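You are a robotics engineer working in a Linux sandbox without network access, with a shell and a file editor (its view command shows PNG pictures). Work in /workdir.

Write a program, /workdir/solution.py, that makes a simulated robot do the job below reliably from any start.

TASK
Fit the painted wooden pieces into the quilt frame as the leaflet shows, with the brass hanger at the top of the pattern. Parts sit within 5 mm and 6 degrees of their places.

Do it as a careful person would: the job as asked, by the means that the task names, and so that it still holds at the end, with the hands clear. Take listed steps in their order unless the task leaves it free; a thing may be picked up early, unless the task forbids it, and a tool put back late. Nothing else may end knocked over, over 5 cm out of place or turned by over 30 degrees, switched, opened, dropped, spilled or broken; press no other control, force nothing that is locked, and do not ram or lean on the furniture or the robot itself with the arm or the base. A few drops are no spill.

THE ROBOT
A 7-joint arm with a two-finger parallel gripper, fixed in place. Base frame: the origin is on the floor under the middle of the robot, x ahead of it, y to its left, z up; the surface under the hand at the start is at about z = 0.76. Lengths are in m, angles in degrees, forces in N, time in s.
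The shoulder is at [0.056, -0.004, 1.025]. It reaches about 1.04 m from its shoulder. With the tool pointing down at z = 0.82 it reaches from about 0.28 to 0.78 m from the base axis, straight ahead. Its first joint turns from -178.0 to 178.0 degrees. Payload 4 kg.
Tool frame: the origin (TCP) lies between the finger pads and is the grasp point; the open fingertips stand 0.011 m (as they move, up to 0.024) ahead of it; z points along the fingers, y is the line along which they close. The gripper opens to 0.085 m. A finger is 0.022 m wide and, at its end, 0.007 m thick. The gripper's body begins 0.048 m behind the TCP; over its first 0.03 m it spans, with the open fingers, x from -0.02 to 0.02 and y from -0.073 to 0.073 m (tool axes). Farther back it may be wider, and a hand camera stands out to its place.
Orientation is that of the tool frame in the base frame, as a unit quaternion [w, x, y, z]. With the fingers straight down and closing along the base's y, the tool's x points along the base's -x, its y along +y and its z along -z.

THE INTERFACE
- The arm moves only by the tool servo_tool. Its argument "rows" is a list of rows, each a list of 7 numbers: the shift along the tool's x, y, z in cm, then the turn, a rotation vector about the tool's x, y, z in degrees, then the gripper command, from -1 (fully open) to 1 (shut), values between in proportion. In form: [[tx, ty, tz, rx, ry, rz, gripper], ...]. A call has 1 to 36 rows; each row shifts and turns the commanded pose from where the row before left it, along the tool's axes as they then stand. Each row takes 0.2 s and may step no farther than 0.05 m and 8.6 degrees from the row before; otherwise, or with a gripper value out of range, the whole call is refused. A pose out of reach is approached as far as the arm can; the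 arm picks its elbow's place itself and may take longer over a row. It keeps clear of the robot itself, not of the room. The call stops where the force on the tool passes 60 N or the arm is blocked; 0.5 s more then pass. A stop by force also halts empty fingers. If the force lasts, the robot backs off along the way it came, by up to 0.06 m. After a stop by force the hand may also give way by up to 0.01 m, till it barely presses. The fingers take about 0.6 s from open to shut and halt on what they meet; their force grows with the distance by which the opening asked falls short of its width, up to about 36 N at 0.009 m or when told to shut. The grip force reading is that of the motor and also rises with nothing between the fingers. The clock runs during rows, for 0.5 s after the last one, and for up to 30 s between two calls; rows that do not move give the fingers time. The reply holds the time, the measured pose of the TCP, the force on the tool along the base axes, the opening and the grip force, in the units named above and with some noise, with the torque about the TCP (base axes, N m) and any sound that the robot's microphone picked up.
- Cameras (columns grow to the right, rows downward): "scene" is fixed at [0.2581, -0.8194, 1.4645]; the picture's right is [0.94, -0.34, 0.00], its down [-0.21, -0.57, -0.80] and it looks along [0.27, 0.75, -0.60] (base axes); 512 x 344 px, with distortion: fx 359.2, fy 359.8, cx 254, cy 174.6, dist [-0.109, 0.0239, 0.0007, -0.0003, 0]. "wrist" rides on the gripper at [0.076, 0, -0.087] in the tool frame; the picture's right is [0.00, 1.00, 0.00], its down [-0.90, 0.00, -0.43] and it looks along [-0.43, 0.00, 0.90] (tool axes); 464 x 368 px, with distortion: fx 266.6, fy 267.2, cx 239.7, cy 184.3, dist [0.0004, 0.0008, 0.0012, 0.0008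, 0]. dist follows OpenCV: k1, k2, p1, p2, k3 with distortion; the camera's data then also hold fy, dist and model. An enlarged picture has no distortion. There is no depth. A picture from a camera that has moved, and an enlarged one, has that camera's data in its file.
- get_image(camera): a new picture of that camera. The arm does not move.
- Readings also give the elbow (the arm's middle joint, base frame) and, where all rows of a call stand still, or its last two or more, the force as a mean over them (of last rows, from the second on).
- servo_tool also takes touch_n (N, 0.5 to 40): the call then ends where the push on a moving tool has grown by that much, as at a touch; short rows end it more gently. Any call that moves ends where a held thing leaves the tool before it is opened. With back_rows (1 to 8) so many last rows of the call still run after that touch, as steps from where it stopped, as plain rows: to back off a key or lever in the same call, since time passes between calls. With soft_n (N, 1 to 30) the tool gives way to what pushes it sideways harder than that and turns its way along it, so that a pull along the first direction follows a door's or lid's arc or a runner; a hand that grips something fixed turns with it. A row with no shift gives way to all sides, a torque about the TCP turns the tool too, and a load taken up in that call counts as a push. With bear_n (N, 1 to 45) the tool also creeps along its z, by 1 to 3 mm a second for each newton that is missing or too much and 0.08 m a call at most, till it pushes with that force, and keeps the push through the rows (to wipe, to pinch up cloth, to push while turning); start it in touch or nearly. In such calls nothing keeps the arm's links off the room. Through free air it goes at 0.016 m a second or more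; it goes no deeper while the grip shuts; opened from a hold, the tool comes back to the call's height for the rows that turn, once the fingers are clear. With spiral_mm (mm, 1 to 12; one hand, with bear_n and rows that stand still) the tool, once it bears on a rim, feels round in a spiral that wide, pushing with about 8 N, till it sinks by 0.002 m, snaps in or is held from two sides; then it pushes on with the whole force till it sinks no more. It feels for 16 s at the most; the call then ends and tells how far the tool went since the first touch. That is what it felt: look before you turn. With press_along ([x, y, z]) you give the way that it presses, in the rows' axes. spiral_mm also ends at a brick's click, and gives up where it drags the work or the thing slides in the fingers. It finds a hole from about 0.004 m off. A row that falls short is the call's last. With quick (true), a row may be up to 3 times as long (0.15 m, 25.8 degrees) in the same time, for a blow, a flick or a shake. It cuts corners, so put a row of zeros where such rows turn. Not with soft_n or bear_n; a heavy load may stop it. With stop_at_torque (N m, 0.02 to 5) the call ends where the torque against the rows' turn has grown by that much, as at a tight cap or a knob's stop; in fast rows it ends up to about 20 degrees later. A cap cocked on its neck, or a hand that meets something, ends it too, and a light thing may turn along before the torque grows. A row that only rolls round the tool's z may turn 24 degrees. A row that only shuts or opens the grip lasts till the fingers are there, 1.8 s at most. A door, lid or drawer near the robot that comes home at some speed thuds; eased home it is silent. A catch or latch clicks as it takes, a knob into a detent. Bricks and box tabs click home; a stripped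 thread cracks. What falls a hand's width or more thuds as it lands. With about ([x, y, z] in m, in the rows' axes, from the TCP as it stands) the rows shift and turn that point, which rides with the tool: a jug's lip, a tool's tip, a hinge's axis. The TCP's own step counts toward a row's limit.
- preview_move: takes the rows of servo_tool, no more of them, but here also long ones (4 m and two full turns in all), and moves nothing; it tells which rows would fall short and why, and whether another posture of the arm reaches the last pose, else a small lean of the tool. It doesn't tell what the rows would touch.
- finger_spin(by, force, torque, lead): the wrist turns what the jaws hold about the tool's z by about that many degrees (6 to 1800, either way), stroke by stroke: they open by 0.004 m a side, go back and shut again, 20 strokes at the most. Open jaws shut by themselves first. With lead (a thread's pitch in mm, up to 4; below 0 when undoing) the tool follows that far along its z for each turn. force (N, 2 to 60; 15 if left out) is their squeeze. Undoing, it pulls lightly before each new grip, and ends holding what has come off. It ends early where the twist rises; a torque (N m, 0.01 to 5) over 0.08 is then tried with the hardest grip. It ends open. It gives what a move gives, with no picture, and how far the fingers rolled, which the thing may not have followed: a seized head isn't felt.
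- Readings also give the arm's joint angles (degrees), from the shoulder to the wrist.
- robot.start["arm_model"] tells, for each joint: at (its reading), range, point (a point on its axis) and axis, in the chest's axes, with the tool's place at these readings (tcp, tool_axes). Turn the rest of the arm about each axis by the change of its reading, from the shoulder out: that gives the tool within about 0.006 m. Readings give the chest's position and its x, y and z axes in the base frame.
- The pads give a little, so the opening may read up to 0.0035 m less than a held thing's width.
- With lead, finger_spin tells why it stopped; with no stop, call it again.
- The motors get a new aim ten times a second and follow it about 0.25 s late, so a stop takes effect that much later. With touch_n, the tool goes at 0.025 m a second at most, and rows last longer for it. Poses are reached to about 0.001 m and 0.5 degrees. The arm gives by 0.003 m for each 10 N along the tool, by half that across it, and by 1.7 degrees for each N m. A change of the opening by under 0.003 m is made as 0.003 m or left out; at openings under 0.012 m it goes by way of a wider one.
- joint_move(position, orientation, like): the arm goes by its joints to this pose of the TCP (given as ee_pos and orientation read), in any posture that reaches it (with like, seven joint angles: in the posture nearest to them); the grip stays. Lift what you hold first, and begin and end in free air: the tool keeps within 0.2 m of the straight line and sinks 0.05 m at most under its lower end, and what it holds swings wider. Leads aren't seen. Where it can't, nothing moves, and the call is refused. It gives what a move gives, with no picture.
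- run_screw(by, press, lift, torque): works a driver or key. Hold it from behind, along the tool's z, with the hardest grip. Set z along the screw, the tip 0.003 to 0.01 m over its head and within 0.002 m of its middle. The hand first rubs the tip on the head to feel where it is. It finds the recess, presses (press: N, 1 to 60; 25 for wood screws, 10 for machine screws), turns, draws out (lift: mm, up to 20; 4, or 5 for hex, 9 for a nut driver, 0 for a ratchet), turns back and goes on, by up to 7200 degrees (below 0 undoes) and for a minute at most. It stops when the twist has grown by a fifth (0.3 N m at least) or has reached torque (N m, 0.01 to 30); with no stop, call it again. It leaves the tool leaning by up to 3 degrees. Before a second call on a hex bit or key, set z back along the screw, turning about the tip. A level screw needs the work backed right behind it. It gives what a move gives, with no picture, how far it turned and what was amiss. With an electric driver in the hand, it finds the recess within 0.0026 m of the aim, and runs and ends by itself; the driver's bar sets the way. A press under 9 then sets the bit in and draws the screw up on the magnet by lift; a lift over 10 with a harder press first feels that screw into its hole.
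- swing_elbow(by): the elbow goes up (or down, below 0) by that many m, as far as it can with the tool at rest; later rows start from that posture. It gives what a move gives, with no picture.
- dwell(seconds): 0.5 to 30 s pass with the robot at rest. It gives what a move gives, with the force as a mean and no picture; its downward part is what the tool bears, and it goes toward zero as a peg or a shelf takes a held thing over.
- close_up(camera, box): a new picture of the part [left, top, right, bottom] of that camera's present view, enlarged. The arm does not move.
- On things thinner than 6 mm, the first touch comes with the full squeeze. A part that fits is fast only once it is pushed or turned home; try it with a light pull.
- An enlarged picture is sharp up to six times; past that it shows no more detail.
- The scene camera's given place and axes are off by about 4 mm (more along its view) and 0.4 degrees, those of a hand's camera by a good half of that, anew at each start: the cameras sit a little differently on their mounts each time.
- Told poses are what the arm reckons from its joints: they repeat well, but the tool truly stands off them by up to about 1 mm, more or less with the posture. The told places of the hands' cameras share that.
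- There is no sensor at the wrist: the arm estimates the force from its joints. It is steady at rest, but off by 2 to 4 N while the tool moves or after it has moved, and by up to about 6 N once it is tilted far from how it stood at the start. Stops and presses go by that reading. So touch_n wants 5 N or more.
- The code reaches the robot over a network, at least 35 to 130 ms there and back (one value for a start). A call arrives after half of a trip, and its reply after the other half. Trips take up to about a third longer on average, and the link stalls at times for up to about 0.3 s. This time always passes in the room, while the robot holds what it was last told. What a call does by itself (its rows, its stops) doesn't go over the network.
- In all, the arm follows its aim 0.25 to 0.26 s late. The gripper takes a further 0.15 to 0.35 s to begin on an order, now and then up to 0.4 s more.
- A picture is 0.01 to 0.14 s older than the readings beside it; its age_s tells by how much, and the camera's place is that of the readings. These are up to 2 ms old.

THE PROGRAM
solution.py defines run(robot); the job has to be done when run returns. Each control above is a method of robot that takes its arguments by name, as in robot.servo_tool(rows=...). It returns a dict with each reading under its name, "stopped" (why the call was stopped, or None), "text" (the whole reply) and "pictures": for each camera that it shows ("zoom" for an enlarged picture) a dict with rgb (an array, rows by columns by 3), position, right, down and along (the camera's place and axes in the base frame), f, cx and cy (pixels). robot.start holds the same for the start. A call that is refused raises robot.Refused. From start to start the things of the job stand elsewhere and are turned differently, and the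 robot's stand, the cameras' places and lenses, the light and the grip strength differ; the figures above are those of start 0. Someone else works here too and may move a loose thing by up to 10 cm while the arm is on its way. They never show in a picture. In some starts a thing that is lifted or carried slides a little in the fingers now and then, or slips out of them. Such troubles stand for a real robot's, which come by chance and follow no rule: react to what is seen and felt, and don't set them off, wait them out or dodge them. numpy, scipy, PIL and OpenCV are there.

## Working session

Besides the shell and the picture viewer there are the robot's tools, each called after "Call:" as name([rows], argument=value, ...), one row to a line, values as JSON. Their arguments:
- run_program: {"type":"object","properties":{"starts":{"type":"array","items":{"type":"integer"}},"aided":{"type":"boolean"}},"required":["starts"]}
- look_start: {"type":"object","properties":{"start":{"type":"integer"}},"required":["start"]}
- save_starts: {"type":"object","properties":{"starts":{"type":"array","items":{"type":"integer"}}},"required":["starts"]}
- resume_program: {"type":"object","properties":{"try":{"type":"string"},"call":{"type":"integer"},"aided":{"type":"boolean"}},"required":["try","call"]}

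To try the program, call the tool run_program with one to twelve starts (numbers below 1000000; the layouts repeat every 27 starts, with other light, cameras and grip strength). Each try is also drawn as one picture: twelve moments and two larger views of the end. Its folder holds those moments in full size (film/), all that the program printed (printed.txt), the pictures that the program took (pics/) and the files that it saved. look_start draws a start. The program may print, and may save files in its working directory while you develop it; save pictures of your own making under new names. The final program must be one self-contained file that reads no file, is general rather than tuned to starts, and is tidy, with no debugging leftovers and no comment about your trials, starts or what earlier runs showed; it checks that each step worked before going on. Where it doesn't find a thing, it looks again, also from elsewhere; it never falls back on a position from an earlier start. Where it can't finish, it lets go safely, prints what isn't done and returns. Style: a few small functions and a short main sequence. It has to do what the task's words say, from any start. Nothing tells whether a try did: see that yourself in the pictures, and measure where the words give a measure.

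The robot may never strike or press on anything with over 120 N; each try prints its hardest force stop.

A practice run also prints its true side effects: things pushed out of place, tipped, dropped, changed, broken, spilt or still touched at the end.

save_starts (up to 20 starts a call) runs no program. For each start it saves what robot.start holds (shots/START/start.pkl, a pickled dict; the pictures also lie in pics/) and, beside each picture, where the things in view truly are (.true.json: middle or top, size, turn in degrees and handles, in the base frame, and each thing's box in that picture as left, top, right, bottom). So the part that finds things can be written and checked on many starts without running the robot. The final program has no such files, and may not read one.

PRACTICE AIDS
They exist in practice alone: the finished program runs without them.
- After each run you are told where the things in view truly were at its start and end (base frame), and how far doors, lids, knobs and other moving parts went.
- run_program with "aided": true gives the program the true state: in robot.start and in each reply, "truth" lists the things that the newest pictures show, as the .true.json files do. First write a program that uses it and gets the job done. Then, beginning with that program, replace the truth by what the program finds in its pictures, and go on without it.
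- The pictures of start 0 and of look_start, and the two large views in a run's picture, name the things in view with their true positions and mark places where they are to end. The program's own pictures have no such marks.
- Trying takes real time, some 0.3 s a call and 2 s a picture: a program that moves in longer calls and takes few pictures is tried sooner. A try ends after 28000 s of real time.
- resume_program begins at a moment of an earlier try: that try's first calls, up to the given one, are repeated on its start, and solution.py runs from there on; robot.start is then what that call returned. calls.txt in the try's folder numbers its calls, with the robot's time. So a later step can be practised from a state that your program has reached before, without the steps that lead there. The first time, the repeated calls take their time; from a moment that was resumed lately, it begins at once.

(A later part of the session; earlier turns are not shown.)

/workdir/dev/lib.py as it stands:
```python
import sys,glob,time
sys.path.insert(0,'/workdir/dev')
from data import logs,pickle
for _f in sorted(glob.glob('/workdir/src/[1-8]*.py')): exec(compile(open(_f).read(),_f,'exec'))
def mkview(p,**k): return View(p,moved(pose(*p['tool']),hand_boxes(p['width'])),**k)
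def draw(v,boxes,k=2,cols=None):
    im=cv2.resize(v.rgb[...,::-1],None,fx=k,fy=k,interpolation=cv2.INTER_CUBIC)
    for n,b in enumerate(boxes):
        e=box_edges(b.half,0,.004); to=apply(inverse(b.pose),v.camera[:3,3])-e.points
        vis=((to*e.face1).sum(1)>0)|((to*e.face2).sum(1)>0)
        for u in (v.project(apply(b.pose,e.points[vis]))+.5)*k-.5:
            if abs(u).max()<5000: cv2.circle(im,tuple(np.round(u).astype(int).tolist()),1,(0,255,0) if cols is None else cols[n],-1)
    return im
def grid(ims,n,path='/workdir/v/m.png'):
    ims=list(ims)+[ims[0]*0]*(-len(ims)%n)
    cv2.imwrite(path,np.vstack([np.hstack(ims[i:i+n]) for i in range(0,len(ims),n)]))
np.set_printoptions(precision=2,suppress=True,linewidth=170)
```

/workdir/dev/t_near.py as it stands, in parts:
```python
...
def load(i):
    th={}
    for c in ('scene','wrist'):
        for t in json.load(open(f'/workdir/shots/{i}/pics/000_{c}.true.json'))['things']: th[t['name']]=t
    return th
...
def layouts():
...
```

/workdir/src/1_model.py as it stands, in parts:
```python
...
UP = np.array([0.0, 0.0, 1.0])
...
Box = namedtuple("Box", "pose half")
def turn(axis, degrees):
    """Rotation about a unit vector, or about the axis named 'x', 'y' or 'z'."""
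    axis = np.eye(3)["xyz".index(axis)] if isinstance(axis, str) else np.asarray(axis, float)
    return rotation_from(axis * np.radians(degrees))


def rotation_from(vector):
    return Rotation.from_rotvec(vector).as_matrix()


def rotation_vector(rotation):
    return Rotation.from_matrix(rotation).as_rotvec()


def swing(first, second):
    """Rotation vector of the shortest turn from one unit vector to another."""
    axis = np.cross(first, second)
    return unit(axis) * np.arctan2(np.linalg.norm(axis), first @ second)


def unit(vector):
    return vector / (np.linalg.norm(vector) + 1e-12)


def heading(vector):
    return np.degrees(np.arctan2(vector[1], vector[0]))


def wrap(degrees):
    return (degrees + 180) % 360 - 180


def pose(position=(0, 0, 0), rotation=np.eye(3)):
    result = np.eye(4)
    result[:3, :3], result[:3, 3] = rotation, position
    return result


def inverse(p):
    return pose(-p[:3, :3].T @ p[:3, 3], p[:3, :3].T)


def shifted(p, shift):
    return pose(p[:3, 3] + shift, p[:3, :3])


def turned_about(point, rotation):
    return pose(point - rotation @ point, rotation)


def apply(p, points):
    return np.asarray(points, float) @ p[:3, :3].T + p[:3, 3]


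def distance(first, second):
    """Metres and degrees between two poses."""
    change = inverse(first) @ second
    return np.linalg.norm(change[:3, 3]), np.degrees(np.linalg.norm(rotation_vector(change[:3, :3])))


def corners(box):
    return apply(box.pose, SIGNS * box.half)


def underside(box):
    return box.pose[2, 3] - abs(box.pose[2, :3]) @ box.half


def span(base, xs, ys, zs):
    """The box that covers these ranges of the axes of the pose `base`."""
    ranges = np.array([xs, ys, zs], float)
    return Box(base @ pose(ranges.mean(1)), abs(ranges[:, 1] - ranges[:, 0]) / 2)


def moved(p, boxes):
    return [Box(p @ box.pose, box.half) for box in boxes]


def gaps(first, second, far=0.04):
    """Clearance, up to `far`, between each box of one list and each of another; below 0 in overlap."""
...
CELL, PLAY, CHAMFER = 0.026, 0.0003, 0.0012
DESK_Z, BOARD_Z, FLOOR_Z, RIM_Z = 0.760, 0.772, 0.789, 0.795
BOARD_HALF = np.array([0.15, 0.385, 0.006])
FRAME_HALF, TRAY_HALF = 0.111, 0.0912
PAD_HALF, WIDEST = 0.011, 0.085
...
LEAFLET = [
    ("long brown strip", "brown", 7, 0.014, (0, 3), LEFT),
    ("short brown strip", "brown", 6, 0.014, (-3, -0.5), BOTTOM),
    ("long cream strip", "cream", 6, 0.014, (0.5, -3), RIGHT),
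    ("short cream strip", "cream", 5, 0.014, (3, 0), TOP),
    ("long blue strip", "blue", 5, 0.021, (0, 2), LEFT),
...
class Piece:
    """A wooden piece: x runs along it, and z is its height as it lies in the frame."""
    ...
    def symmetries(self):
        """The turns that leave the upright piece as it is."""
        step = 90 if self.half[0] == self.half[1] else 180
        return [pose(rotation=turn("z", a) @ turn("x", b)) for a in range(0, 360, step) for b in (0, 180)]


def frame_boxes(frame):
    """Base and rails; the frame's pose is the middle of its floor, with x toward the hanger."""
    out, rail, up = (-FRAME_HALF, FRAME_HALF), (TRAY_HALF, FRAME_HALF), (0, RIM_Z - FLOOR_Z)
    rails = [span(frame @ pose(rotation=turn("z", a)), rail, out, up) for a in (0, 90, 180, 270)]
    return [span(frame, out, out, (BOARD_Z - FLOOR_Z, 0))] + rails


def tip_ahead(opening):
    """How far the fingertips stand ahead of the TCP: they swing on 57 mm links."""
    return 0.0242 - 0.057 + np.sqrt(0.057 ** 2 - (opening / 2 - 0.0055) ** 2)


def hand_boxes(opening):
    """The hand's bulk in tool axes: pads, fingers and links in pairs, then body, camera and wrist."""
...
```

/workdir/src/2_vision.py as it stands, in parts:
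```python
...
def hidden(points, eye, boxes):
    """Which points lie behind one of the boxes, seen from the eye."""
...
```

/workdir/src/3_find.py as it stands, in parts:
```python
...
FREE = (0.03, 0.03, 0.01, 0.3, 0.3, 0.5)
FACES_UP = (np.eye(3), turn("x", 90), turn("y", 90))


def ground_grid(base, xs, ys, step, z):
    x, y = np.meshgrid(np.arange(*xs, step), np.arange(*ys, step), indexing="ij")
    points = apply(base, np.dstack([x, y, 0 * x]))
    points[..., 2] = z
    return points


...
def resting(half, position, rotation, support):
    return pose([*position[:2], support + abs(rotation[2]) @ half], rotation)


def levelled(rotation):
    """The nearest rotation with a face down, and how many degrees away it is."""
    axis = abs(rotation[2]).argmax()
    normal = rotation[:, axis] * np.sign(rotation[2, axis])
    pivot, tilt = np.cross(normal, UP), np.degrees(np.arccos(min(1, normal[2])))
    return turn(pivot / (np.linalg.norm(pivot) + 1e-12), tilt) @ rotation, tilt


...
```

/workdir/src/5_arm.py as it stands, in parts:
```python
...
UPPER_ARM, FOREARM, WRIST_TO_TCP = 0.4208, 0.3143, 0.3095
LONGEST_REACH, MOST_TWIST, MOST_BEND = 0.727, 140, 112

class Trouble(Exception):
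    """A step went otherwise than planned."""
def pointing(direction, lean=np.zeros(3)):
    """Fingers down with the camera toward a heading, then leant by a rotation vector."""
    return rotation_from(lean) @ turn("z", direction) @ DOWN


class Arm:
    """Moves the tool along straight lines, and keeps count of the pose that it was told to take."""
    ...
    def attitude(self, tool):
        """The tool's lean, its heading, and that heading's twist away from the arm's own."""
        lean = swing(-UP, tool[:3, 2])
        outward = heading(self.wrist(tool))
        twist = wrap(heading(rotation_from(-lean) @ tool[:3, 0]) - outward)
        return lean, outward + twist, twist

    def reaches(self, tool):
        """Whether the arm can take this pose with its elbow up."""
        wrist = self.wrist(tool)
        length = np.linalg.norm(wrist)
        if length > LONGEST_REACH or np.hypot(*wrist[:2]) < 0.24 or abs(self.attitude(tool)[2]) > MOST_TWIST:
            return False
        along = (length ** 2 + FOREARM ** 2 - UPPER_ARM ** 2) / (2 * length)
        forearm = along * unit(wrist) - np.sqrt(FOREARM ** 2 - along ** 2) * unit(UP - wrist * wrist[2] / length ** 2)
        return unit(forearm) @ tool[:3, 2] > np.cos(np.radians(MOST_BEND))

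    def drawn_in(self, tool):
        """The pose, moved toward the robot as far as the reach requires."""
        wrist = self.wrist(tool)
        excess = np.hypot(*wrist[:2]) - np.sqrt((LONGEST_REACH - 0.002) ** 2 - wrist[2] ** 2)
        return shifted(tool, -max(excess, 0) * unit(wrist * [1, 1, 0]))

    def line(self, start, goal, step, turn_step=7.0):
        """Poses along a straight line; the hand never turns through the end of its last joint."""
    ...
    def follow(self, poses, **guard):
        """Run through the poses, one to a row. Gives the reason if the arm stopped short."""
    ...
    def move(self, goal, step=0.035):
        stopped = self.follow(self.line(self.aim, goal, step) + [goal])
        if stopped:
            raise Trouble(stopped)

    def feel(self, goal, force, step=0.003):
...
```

View /workdir/v/m.png

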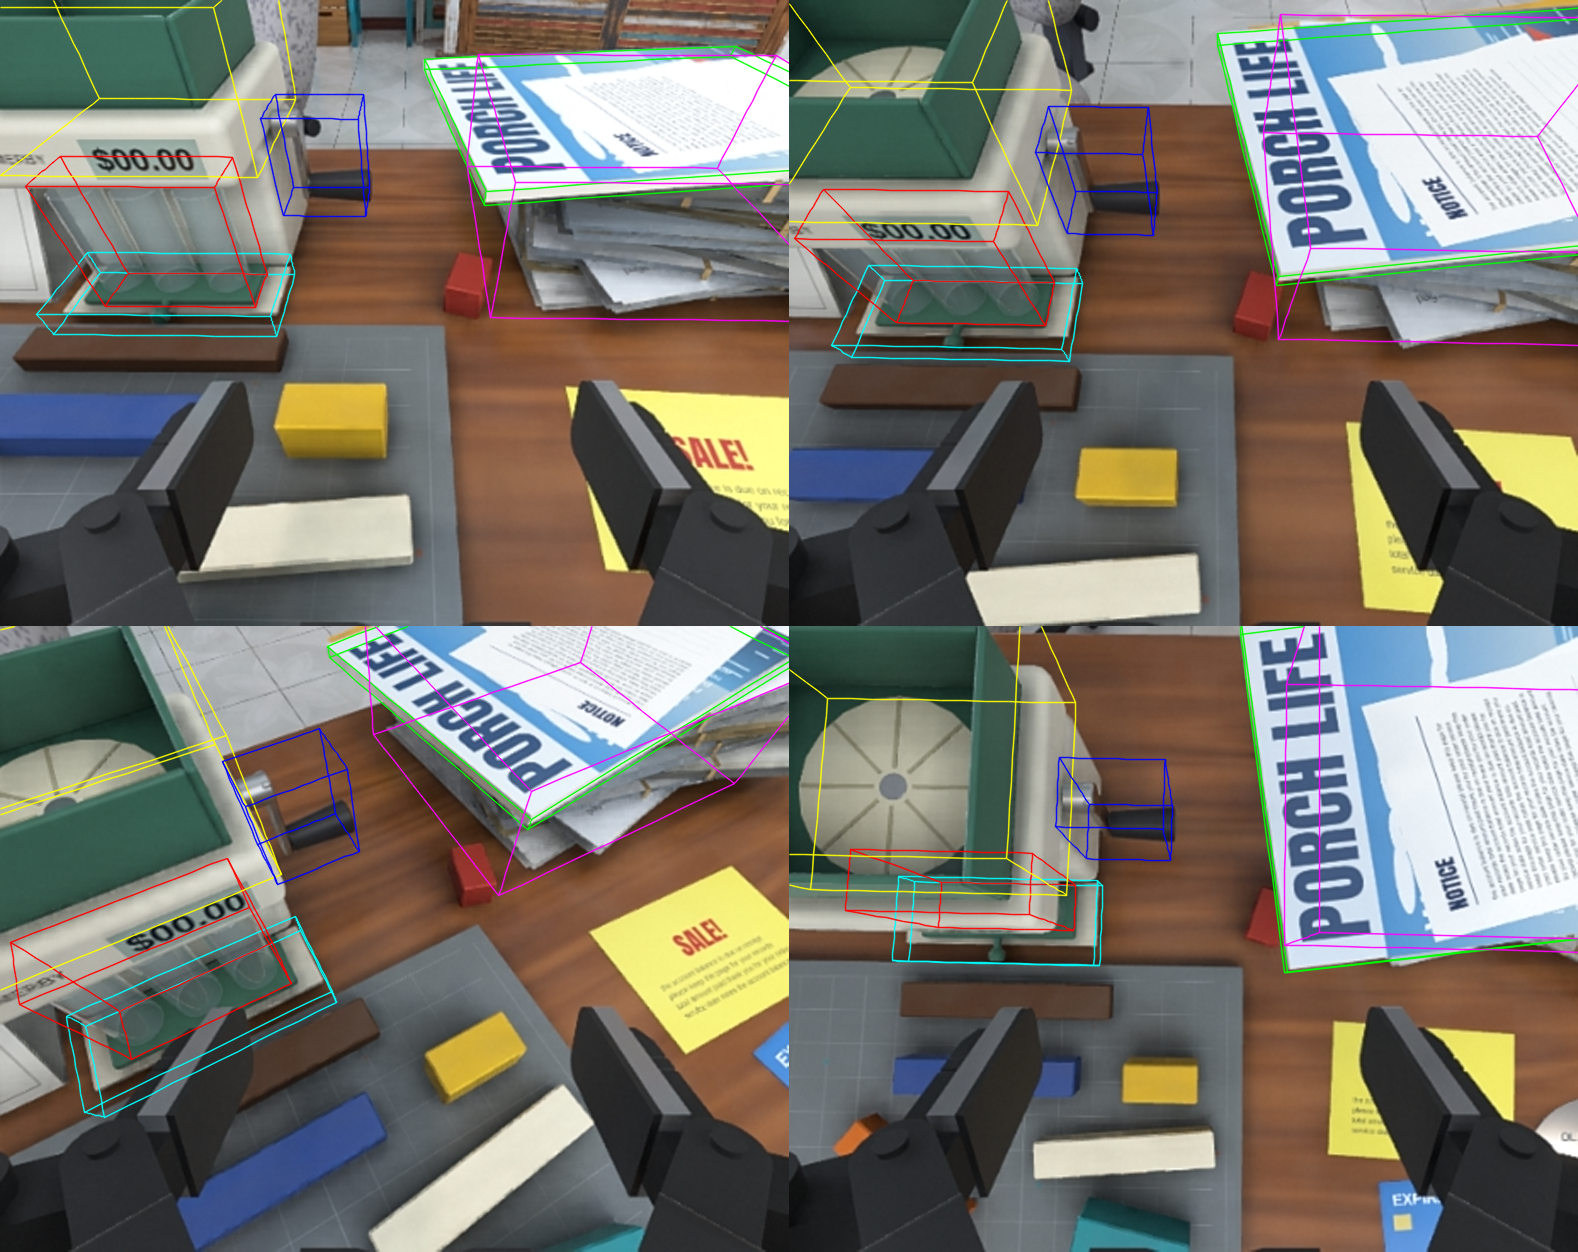

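```bash
cd /workdir && df -h . | tail -1 && python3 - <<'E'
s=open('src/1_model.py').read()
s=s.replace('''    return Rotation.from_rotvec(vector).as_matrix()
''','''    return cv2.Rodrigues(np.asarray(vector, float))[0]
''')
s=s.replace('''def turned_about(''','''def backed(p, length):
    return shifted(p, -length * p[:3, 2])


def turned_about(''')
open('src/1_model.py','w').write(s)

s=open('src/5_arm.py').read()
a=s.index('    def reaches('); b=s.index('    def drawn_in(')
s=s[:a]+'''    def reaches(self, tool):
        """Whether the arm can take this pose with its elbow up and its wrist well within its ranges."""
        wrist, fingers = self.wrist(tool), tool[:3, 2]
        length = np.linalg.norm(wrist)
        if length > LONGEST_REACH or np.hypot(*wrist[:2]) < 0.25:
            return False
        out, up = wrist / length, unit(UP - wrist * wrist[2] / length ** 2)
        slant = np.arccos((length ** 2 + FOREARM ** 2 - UPPER_ARM ** 2) / (2 * length * FOREARM))
        forearm = np.cos(slant) * out - np.sin(slant) * up
        hinge = unit(np.cross(forearm, fingers))
        roll, bend, spin = np.degrees(np.arccos(np.clip(
            [hinge @ np.cross(up, out), forearm @ fingers, -hinge @ tool[:3, 1]], -1, 1)))
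        return roll < 85 and 25 < bend < 112 and spin < 145 and abs(self.attitude(tool)[2]) < 145

'''+s[b:]
s=s.replace("LONGEST_REACH, MOST_TWIST, MOST_BEND = 0.727, 140, 112","LONGEST_REACH = 0.727")
s=s.replace('''        stopped = self.follow(self.line(self.aim, goal, step) + [goal])
        if stopped:
            raise Trouble(stopped)
''','''        """Move through free air. What is left between aim and reading corrects the count of the aim."""
        stopped = self.follow(self.line(self.aim, goal, step) + [goal])
        if stopped:
            raise Trouble(stopped)
        error = inverse(self.aim) @ self.tool
        self.aim = self.aim @ pose(error[:3, 3] / 2, rotation_from(rotation_vector(error[:3, :3]) / 2))
''')
open('src/5_arm.py','w').write(s)
E
cat > src/4_scene.py <<'E'
# ---------------------------------------------------------------- the desk

# The things beside the board that the hand keeps clear of: their turn, and their ranges of
# x, y and z from the middle of the board's top.
DESK_THINGS = [
    (0, (0.150, 0.215), (-0.272, -0.118), (-0.012, 0.008)),    # coin sorter: foot and rack,
    (0, (0.178, 0.215), (-0.250, -0.140), (-0.012, 0.085)),    # tubes,
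    (0, (0.205, 0.310), (-0.274, -0.116), (-0.012, 0.085)),    # body,
    (0, (0.190, 0.310), (-0.274, -0.116), (0.085, 0.170)),     # hopper
    (0, (0.225, 0.265), (-0.332, -0.270), (0.035, 0.105)),     # and crank
    (0, (0.170, 0.390), (-0.700, -0.430), (-0.012, 0.094)),    # pile of papers
    (8, (0.089, 0.295), (-0.690, -0.417), (0.093, 0.103)),     # and the magazine on top
    (0, (0.123, 0.355), (0.450, 0.620), (-0.012, 0.003)),      # stapler: plate
    (0, (0.270, 0.360), (0.470, 0.580), (-0.012, 0.050)),      # and arm
]


def grown(boxes, margin):
    return [Box(box.pose, box.half + margin) for box in boxes]


class Scene:
    """What is known of the desk: board, frame, pieces, leaflet and the things around them."""

    def __init__(self, board):
        self.board, self.frame = board, None
        self.leaflet = board @ LEAFLET_STAND
        self.pieces = [Piece(*row) for row in LEAFLET]

    def ground(self):
        desk = span(np.eye(4), (-2, 2), (-2, 2), (0, DESK_Z))
        return [desk, Box(shifted(self.board, -UP * BOARD_HALF[2]), BOARD_HALF)]

    def fixtures(self):
        things = [span(self.board @ pose(rotation=turn("z", a)), *ranges) for a, *ranges in DESK_THINGS]
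        return things + [Box(self.leaflet @ pose(-UP * 0.06), LEAFLET_HALF + UP * 0.06)]

    def quilt(self, without=None):
        if self.frame is None:
            return []
        return frame_boxes(self.frame) + [p.box for p in self.pieces if p.seated and p is not without]

    def loose(self, without=None):
        return [p for p in self.pieces if p.pose is not None and not p.seated and p is not without]

    def solids(self, without=None):
        return self.ground() + self.fixtures() + self.quilt(without) + [p.box for p in self.loose(without)]

    def obstacles(self, without=None, margin=0.005, loose=True):
        """The solids, each grown by the room that the hand leaves it."""
        others = [p.box for p in self.loose(without) if loose]
        return (grown(self.ground(), 0.0015) + grown(self.fixtures(), margin)
                + grown(self.quilt(without), 0.0005) + grown(others, 0.002))

    def support(self, point, without=None):
        """Height of the surface that something at this point would lie on."""
        column = [Box(pose([*point[:2], 1]), np.array([0, 0, 1]))]
        boxes = self.ground() + self.quilt(without)
        return max(corners(box)[:, 2].max() for box, gap in zip(boxes, gaps(column, boxes)[0]) if gap <= 0)

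    def move_frame(self, frame):
        for piece in self.pieces:
            if piece.seated:
                piece.pose = frame @ inverse(self.frame) @ piece.pose
        self.frame = frame

    def wall(self, piece, point):
        """Height of what stands at a point of the frame when it is this piece's turn."""
        for other in self.pieces[:self.pieces.index(piece)]:
            if (abs(apply(inverse(other.place), point)) < other.half + 0.002)[:2].all():
                return 2 * other.half[2]
        return RIM_Z - FLOOR_Z if abs(point[:2]).max() > TRAY_HALF else 0

    def standing_out(self, piece):
        """How far the piece stands out over its neighbours at the sides."""
        sides = apply(piece.place, [[0, -CELL, 0], [0, CELL, 0]])
        return 2 * piece.half[2] - max(self.wall(piece, side) for side in sides)


E
cat > src/6_plan.py <<'E'
# ---------------------------------------------------------------- planning

CRUISE_Z, APPROACH, HOP = DESK_Z + 0.09, 0.045, 0.012
EYE, SIGHT = np.array([0.076, 0, -0.087]), np.array([-0.24, 0, 0.97])

# `tool` is where the hand grips, `held` how the piece then sits in it, and `release` the
# piece's pose where it is let go: None if it goes into the frame.
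Grip = namedtuple("Grip", "tool held width opening")
Plan = namedtuple("Plan", "grip release")


def clearance(tools, boxes, obstacles):
    return gaps([box for tool in tools for box in moved(tool, boxes)], obstacles).min()


def route(arm, scene, goal, boxes, without=None):
    """Waypoints to the goal: up into free air, across, and down; the roomiest of a few."""
    obstacles = scene.obstacles(without)

    def rate(waypoints):
        poses = [p for a, b in zip(waypoints, waypoints[1:]) for p in arm.line(a, b, 0.012, 5)]
        room = clearance(poses, boxes, obstacles) if all(map(arm.reaches, poses[1:])) else -1
        return min(room, 0.012), -len(poses)

    def exits(tool):
        ways = []
        for back, height, pull in itertools.product((0, 0.06), (0, 0.06, 0.13), (0, 0.07)):
            first = arm.drawn_in(backed(tool, back))
            rise = max(CRUISE_Z + height - min(map(underside, moved(first, boxes))), 0)
            way = [tool, first, arm.drawn_in(shifted(first, UP * rise - pull * scene.board[:3, 0]))]
            ways.append((rate(way[0 if back else 1:]), way))
        return sorted(ways, key=lambda way: way[0], reverse=True)

    best = ((-2, 0), None)
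    for (rate1, out), (rate2, back) in itertools.product(exits(arm.aim)[:6], exits(goal)[:6]):
        bound = min(rate1[0], rate2[0])
        if bound > best[0][0] + 0.001:
            best = max(best, ((min(bound, rate([out[-1], back[-1]])[0]), 0), out + back[::-1]), key=lambda b: b[0])
    if best[0][0] < min(clearance([arm.aim], boxes, obstacles), 0) - 0.002:
        raise Trouble("there is no free way for the hand")
    return [b for a, b in zip(best[1], best[1][1:]) if max(distance(a, b)) > 1e-4]


def lookout(arm, scene, points, reach, twist=0):
    """A pose from which the camera has a free view of the points, from above if it can."""
    middle, obstacles, hand = np.mean(points, 0), scene.obstacles(margin=0.02), hand_boxes(WIDEST)
    outward, best = heading(middle - arm.shoulder), (-1, None)
    for lean, aside, turned, extra in sorted(
            itertools.product((10, 0, 20, 30, 40, 50), (0, -30, 30), (0, -30, 30, -60, 60), (0, 0.05)),
            key=lambda c: abs(c[0] - 8) + abs(c[1]) / 2 + abs(c[2]) / 3 + 500 * c[3]):
        rotation = pointing(outward + twist + turned, turn("z", outward + aside) @ [0, -np.radians(lean), 0])
        tool = pose(middle - rotation @ (EYE + (reach + extra) * SIGHT), rotation)
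        if arm.reaches(tool) and clearance([tool], hand, obstacles) > 0.005:
            seen = 1 - hidden(np.array(points), apply(tool, EYE), scene.fixtures()).mean()
            best = max(best, (seen, tool), key=lambda b: b[0])
            if seen == 1:
                break
    if best[1] is None:
        raise Trouble("the camera can't be brought there")
    return best[1]


def grips(arm, piece, obstacles, depths, pitches, rolls=(0,), yaws=(0,), shifts=(0,), axes=range(3)):
    """Grips that the arm reaches without touching anything, the plainest first.

    The hand may pitch about the line that it closes along. It may also roll or yaw against the
    piece, which the closing pads then square up."""
    top = abs(piece.pose[2, :3]).argmax()
    up, options = np.eye(3)[top] * np.sign(piece.pose[2, top]), []
    for axis, flip, pitch, roll, yaw, shift in itertools.product(axes, (1, -1), pitches, rolls, yaws, shifts):
        if axis == top:
            continue
        across = np.eye(3)[axis] * flip
        along, askew = np.cross(up, across), turn(up, yaw) @ turn(np.cross(up, across), roll)
        opening = 2 * abs(askew @ across) @ piece.half + 0.013
        if opening > WIDEST + 0.0065 or yaw and abs(along) @ piece.half > 0.03:
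            continue
        rotation = turn(across, pitch) @ np.array([along, across, -up]).T
        lean, _, twist = arm.attitude(piece.pose @ pose(rotation=askew @ rotation))
        cost = (abs(pitch) / 2 + np.degrees(np.linalg.norm(lean)) / 2 + 1.5 * abs(roll) + 0.6 * abs(yaw)
                + 40 * abs(shift) + abs(twist) / 12 + 200 * opening)
        tip = shift * (abs(along) @ piece.half) * along + up * (piece.half[top] + PAD_HALF * abs(rotation[:, 0] @ up))
        options.append((cost, askew, rotation, tip, roll, 2 * piece.half[axis], min(opening, WIDEST)))
    for _, askew, rotation, tip, roll, width, opening in sorted(options, key=lambda o: o[0]):
        hand, fingers = hand_boxes(opening), hand_boxes(width)[:4]
        for depth in (d for d in depths if d - width / 2 * abs(np.sin(np.radians(roll))) > 0.0045):
            relative = backed(pose(tip - depth * up, rotation), tip_ahead(width))
            tool = piece.pose @ pose(rotation=askew) @ relative
            way = [tool, shifted(tool, UP * HOP), backed(tool, APPROACH / 2), backed(tool, APPROACH)]
            if not all(map(arm.reaches, way)) or clearance(way, hand[6:], obstacles) < -0.004:
                break
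            if min(clearance(way, hand, obstacles), clearance([tool], fingers, obstacles)) >= 0:
                yield Grip(tool, inverse(relative), width, opening)
                break


def seatings(arm, scene, piece, held):
    """Poses of the held piece at its place that the arm reaches, rolled a little if need be."""
    found = []
    for roll, symmetry in itertools.product((0, 2, -2, 4, -4, 6, -6), piece.symmetries()):
        seat = scene.frame @ piece.place @ pose(UP * piece.half[1] * abs(np.radians(roll)), turn("x", roll))
        tool = seat @ symmetry @ inverse(held)
        square = not piece.outward.any() or abs(tool[:3, 1] @ seat[:3, 1]) > 0.9
        if square and tool[2, 2] < -0.9 and all(arm.reaches(shifted(tool, UP * h)) for h in (0, 0.04)):
            if clearance([tool], hand_boxes(0.04), grown(scene.fixtures(), 0.01)) > 0:
                found.append((10 * abs(roll) + abs(arm.attitude(tool)[2]) / 10, seat, held @ inverse(symmetry)))
    return [(seat, held) for _, seat, held in sorted(found, key=lambda f: f[0])]


def plan_into_frame(arm, scene, piece, obstacles):
    if abs(piece.pose[2, 2]) > np.cos(np.radians(2)):
        depth = scene.standing_out(piece) - 0.0006
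        axes = [axis for axis in (0, 1) if piece.half[axis] == piece.half[1]]
        for grip in grips(arm, piece, obstacles, [depth], (0, 6, -6, 12, -12), axes=axes):
            if seatings(arm, scene, piece, grip.held):
                return Plan(grip, None)
    return None


def free_spots(scene, piece):
    """Points on the board, those with the most room around them first."""
    points = ground_grid(scene.board, (-0.09, 0.091), (-0.33, 0.34), 0.03, BOARD_Z + 0.005).reshape(-1, 3)
    room = gaps([Box(pose(p), np.zeros(3)) for p in points], scene.solids(piece)[2:], far=0.09).min(1)
    room -= 0.15 * abs(apply(inverse(scene.board), points)[:, 0])
    return points[np.argsort(-room)[:8]]


def laying(arm, scene, piece, grip, rotations, spots):
    """Where on the board the held piece can be let go in one of these attitudes, turned as suits."""
    hand, options = hand_boxes(min(grip.width + 0.008, WIDEST)), []
    obstacles, others = scene.obstacles(piece, 0.015), scene.solids(piece)[2:]
    for rank, rotation in enumerate(rotations):
        rest = resting(piece.half, (0, 0), rotation, BOARD_Z)
        tool = rest @ inverse(grip.held)
        drop = max(BOARD_Z + 0.002 - min(map(underside, moved(tool, hand + hand_boxes(grip.width)))), 0)
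        if tool[2, 2] > -np.cos(np.radians(58)) or drop > 0.007:
            continue
        for (order, spot), yaw in itertools.product(enumerate(spots), range(0, 360, 15)):
            release = pose([*spot[:2], drop], turn("z", yaw)) @ rest
            if arm.reaches(release @ inverse(grip.held)):
                twist = arm.attitude(release @ inverse(grip.held))[2]
                options.append((rank + order / 4 + abs(twist) / 60, release))
    for _, release in sorted(options, key=lambda o: o[0]):
        box, tool = Box(release, piece.half), release @ inverse(grip.held)
        way = [tool, shifted(tool, UP * APPROACH), backed(tool, APPROACH)]
        on_board = (abs(apply(inverse(scene.board), corners(box))[:, :2]) < BOARD_HALF[:2] - 0.02).all()
        if on_board and gaps([box], others).min() > 0.028 and all(map(arm.reaches, way)):
            if clearance(way, hand, obstacles[:2] + grown(obstacles[2:], 0.008)) >= 0:
                return release
    return None


def plan_onto_board(arm, scene, piece, obstacles, upright):
    """Lay the piece on the board: as it lies, or turned so far that it comes to rest upright."""
    level, top = levelled(piece.pose[:3, :3])[0], abs(piece.pose[2, :3]).argmax()
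    rotations, spots = [level], free_spots(scene, piece)
    if upright and top != 2:
        least = np.degrees(np.arctan2(piece.half[2], piece.half[top])) + 11
        rotations = [turn(level[:, 1 - top], way * a) @ level for a in (90, 80, 70, 60, 55, 50.5)
                     for way in (1, -1) if a >= least]
    depths = np.arange(min(2 * piece.half[top] - 0.0025, 0.022), 0.005, -0.002)
    pitches = [0] + [way * a for a in (8, 16, 25, 35, 45, 55) for way in (1, -1)]
    if len(rotations) > 1 and 2 * piece.half[1 - top] > WIDEST:
        depths, pitches = [0.007], pitches[:5]
    tried = {}
    for grip in grips(arm, piece, obstacles, depths, pitches, (0, 6, -6, 12, -12, 18, -18),
                      (0, 15, -15, 30, -30), (0, 0.3, -0.3)):
        key = (grip.held.round(3) + 0).tobytes()
        if key not in tried:
            tried[key] = laying(arm, scene, piece, grip, rotations, spots)
        if tried[key] is not None:
            return Plan(grip, tried[key])
    return None


def plan_step(arm, scene, piece, seating=True, loose=True):
    """The next thing to do with a piece: seat it, else stand it upright, else fetch it."""
    for margin in (0.012, 0.005):
        obstacles = scene.obstacles(piece, margin, loose)
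        plan = seating and plan_into_frame(arm, scene, piece, scene.obstacles(piece, 0.010, loose))
        plan = plan or plan_onto_board(arm, scene, piece, obstacles, upright=True)
        if not plan and abs(piece.pose[2, :3]).argmax() != 2:
            plan = plan_onto_board(arm, scene, piece, obstacles, upright=False)
        if plan:
            return plan
    return None


E
python3 - <<'E'
s=open('/workdir/src/3_find.py').read()
s=s.replace('''FACES_UP = (np.eye(3), turn("x", 90), turn("y", 90))
''','''FACES_UP = (np.eye(3), turn("x", 90), turn("y", 90))
LEAFLET_HALF = np.array([0.163, 0.21, 0.002])
LEAFLET_STAND = pose([0.273, 0.118, 0.1205], turn("y", -54))
''')
s=s.replace('''    pivot, tilt = np.cross(normal, UP), np.degrees(np.arccos(min(1, normal[2])))
    return turn(pivot / (np.linalg.norm(pivot) + 1e-12), tilt) @ rotation, tilt
''','''    tilt = swing(normal, UP)
    return rotation_from(tilt) @ rotation, np.degrees(np.linalg.norm(tilt))
''')
open('/workdir/src/3_find.py','w').write(s)
E
cat > dev/t_plan.py <<'E'
from t_near import *
import types
S0=pickle.load(open('/workdir/shots/0/start.pkl','rb'))
def make(i):
    B,th=layouts()[i]; sc=Scene(B); sc.frame=B@pose([-.009,.17,FLOOR_Z-BOARD_Z])
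    if 'leaflet' in th: sc.leaflet=pose(th['leaflet']['centre'],turn('z',wrap(th['leaflet']['yaw']+90))@turn('y',-54))
    else: sc.leaflet=B@pose([.275,.105,.1205],turn('y',-54))
    for p in sc.pieces:
        t=th[p.name]; tilt=min(t['tilt'],180-t['tilt']); c=np.array(t['centre'])
        best=None
        for ax in 'xy':
          for s in (1,-1):
            for dy in (0,90) if p.half[0]<.015 else (0,):
                R=turn('z',t['yaw']+dy)@turn(ax,s*tilt); P=pose(c,R); b=Box(P,p.half)
                e=abs(underside(b)-t['foot_top_z'][0])+max(0,-gaps([b],sc.ground()).min())
                if best is None or e<best[0]-1e-6: best=(e,P)
        p.pose=best[1]
        if tilt in(0,90): p.pose=resting(p.half,c,p.pose[:3,:3],DESK_Z if t['foot_top_z'][0]<.766 else BOARD_Z)
    arm=Arm(types.SimpleNamespace(start=S0)); return arm,sc
def tell(arm,p,plan):
    g=plan.grip; lean=np.degrees(np.linalg.norm(arm.attitude(g.tool)[0])); mis=distance(p.pose,g.tool@g.held)[1]
    s=f'w{g.width*1e3:.0f} lean{lean:.0f} mis{mis:.0f} tw{arm.attitude(g.tool)[2]:.0f}'
    if plan.release is not None:
        t=plan.release@inverse(g.held); s+=f' -> lean{np.degrees(np.linalg.norm(arm.attitude(t)[0])):.0f} left{levelled(plan.release[:3,:3])[1]:.0f}/{np.degrees(np.arccos(min(1,abs(plan.release[2,2])))):.0f} drop{(underside(Box(plan.release,p.half))-BOARD_Z)*1e3:.0f}'
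    return s
def simulate(arm,sc,name,routes=False):
    for p in sc.pieces:
        for step in range(4):
            t0=time.time(); plan=plan_step(arm,sc,p); dt=time.time()-t0
            if plan is None: print(name,p.name,'NO PLAN',round(dt,1),apply(inverse(sc.board),p.pose[:3,3])*1e3,levelled(p.pose[:3,:3])[1]); break
            if plan.release is None: break
            print(name,p.name,tell(arm,p,plan),f'{dt:.1f}s')
            r=plan.release[:3,:3]
            if abs(p.pose[2,:3]).argmax()!=2 and abs(r[2,2])>.5: r=rotation_from(swing(r[:,2]*np.sign(r[2,2]),UP))@r
            p.pose=resting(p.half,plan.release[:3,3],r,BOARD_Z)
        p.pose=sc.frame@p.place; p.seated=True
if __name__=='__main__':
    for i in map(int,sys.argv[1:]): simulate(*make(i),i)
E
cd dev && time python3 t_plan.py 0 1 8 9 20
```

```text
/dev/vda        252G  1.7G   80G   3% /
0 short brown strip NO PLAN 2.3 [ 122.6  -208.11    7.  ] 0.0
0 short blue strip w21 lean0 mis0 tw-61 -> lean55 left35/35 drop3 0.2s
0 red center block w26 lean45 mis30 tw-47 -> lean45 left0/0 drop0 2.5s
1 short brown strip NO PLAN 2.4 [ 122. -208.    7.] 0.0
1 long cream strip w26 lean25 mis0 tw-50 -> lean25 left0/0 drop0 0.6s
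1 short blue strip w26 lean0 mis0 tw37 -> lean8 left0/0 drop0 0.4s
1 long teal strip w78 lean25 mis0 tw-14 -> lean25 left0/0 drop0 0.5s
1 short teal strip w26 lean0 mis0 tw-12 -> lean16 left0/0 drop0 0.8s
1 long yellow strip w26 lean5 mis0 tw61 -> lean16 left0/0 drop0 0.7s
1 short yellow strip w26 lean25 mis0 tw-43 -> lean25 left0/0 drop0 0.8s
8 short brown strip NO PLAN 2.4 [ 122.45 -208.34    7.  ] 0.0
8 short cream strip w26 lean30 mis12 tw34 -> lean16 left0/0 drop0 0.4s
8 short orange strip w26 lean0 mis0 tw-23 -> lean16 left0/0 drop0 0.4s
8 short yellow strip w26 lean16 mis0 tw-37 -> lean16 left0/0 drop0 0.9s
9 short brown strip w26 lean12 mis12 tw-78 -> lean0 left0/0 drop0 1.6s
9 short cream strip w14 lean16 mis0 tw29 -> lean52 left39/40 drop0 1.4s
9 short teal strip w26 lean19 mis0 tw55 -> lean0 left0/0 drop0 0.7s
9 short yellow strip w26 lean28 mis32 tw47 -> lean45 left20/20 drop0 3.2s
20 short brown strip NO PLAN 2.5 [ 123.38 -207.54    7.  ] 0.0
20 long cream strip w26 lean8 mis0 tw-45 -> lean8 left0/0 drop0 0.5s
20 red center block NO PLAN 15.8 [ 190.59 -403.15    0.85] 2.1481161115735393e-19
real	0m42.986s
user	0m40.524s
sys	0m0.203s
```

```bash
cd /workdir && python3 - <<'E'
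s=open('src/4_scene.py').read()
s=s.replace('''    (0, (0.150, 0.215), (-0.272, -0.118), (-0.012, 0.008)),    # coin sorter: foot and rack,
''','''    (0, (0.165, 0.215), (-0.272, -0.118), (-0.012, 0.003)),    # coin sorter: foot,
    (0, (0.150, 0.180), (-0.202, -0.188), (-0.012, 0.008)),    # knob,
''')
open('src/4_scene.py','w').write(s)
E
cd dev && cat > t_why.py <<'E'
from t_plan import *
i=int(sys.argv[1]); arm,sc=make(i); p=sc.pieces[int(sys.argv[2])]
for q in sc.pieces[:int(sys.argv[2])]: q.pose=sc.frame@q.place; q.seated=True
top=abs(p.pose[2,:3]).argmax()
depths=np.arange(min(2*p.half[top]-.0025,.022),.005,-.002)
res=[]
for g in grips(arm,p,sc.obstacles(p,-.02),depths,[0]+[w*a for a in (8,16,25,35,45,55,62) for w in(1,-1)],(0,6,-6,12,-12,18,-18),(0,15,-15,30,-30),(0,.3,-.3)):
    way=[g.tool,shifted(g.tool,UP*HOP),backed(g.tool,APPROACH/2),backed(g.tool,APPROACH)]
    G=gaps([b for t in way for b in moved(t,hand_boxes(g.opening))],sc.fixtures()); k=np.unravel_index(G.argmin(),G.shape)
    res.append((G.min(),divmod(k[0],14),k[1],g))
res.sort(key=lambda r:-r[0]); print(len(res))
for c,h,f,g in res[:8]: print(round(c*1e3,1),np.array(h),f,tell(arm,p,Plan(g,None)),(sc.board[:3,:3].T@g.tool[:3,2]),g.held[:3,3]*1e3)
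E
python3 t_why.py 20 12; python3 t_why.py 0 1;  python3 t_why.py 2 1
```

```text
297
3.8 [0 8] 5 w26 lean39 mis35 tw-64 [ 0.39 -0.49 -0.78] [-1.81  0.   26.31]
3.8 [0 8] 5 w26 lean39 mis35 tw116 [ 0.39 -0.49 -0.78] [ 1.81  0.   26.31]
3.6 [0 0] 6 w40 lean45 mis31 tw-28 [ 0.45 -0.55 -0.7 ] [ 2.28  0.   25.49]
3.4 [0 8] 5 w26 lean39 mis35 tw-64 [ 0.39 -0.49 -0.78] [-6.73  0.   22.87]
3.4 [0 8] 5 w26 lean39 mis35 tw116 [ 0.39 -0.49 -0.78] [ 6.73  0.   22.87]
2.5 [0 7] 5 w26 lean39 mis35 tw-65 [ 0.39 -0.49 -0.78] [ 3.1   0.   29.75]
2.5 [0 6] 5 w26 lean39 mis35 tw115 [ 0.39 -0.49 -0.78] [-3.1   0.   29.75]
0.6 [3 8] 4 w26 lean48 mis35 tw-70 [ 0.39 -0.63 -0.67] [-7.52  0.   22.75]
199
10.4 [0 6] 2 w26 lean37 mis12 tw126 [ 0.17  0.57 -0.8 ] [15.8   0.   41.88]
9.6 [0 7] 2 w26 lean28 mis12 tw-59 [ 0.19  0.42 -0.89] [-19.41   0.    37.35]
9.6 [0 6] 2 w26 lean28 mis12 tw121 [ 0.19  0.42 -0.89] [19.41  0.   37.35]
9.2 [0 7] 2 w26 lean20 mis12 tw-63 [ 0.2   0.28 -0.94] [-21.75   0.    32.6 ]
9.2 [0 6] 2 w26 lean20 mis12 tw117 [ 0.2   0.28 -0.94] [21.75  0.   32.6 ]
9.2 [0 7] 2 w26 lean12 mis12 tw-72 [ 0.21 -0.   -0.98] [-23.36   0.    23.22]
9.2 [0 6] 2 w26 lean12 mis12 tw108 [ 0.21 -0.   -0.98] [23.36  0.   23.22]
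9.0 [0 7] 2 w26 lean14 mis12 tw-68 [ 0.21  0.14 -0.97] [-22.98   0.    28.  ]
181
-1.0 [0 7] 2 w26 lean14 mis12 tw-92 [ 0.21 -0.13 -0.97] [22.98  0.   28.  ]
-1.0 [0 6] 2 w26 lean14 mis12 tw88 [ 0.21 -0.13 -0.97] [-22.98   0.    28.  ]
-1.1 [0 6] 2 w26 lean37 mis12 tw71 [ 0.19 -0.57 -0.8 ] [-15.8    0.    41.88]
-1.1 [0 7] 2 w26 lean37 mis12 tw-109 [ 0.19 -0.57 -0.8 ] [15.8   0.   41.88]
-1.1 [0 6] 2 w26 lean20 mis12 tw82 [ 0.21 -0.27 -0.94] [-21.75   0.    32.6 ]
-1.1 [0 7] 2 w26 lean20 mis12 tw-98 [ 0.21 -0.27 -0.94] [21.75  0.   32.6 ]
-1.2 [0 6] 2 w26 lean28 mis12 tw77 [ 0.2  -0.42 -0.89] [-19.41   0.    37.35]
-1.2 [0 7] 2 w26 lean28 mis12 tw-103 [ 0.2  -0.42 -0.89] [19.41  0.   37.35]
```

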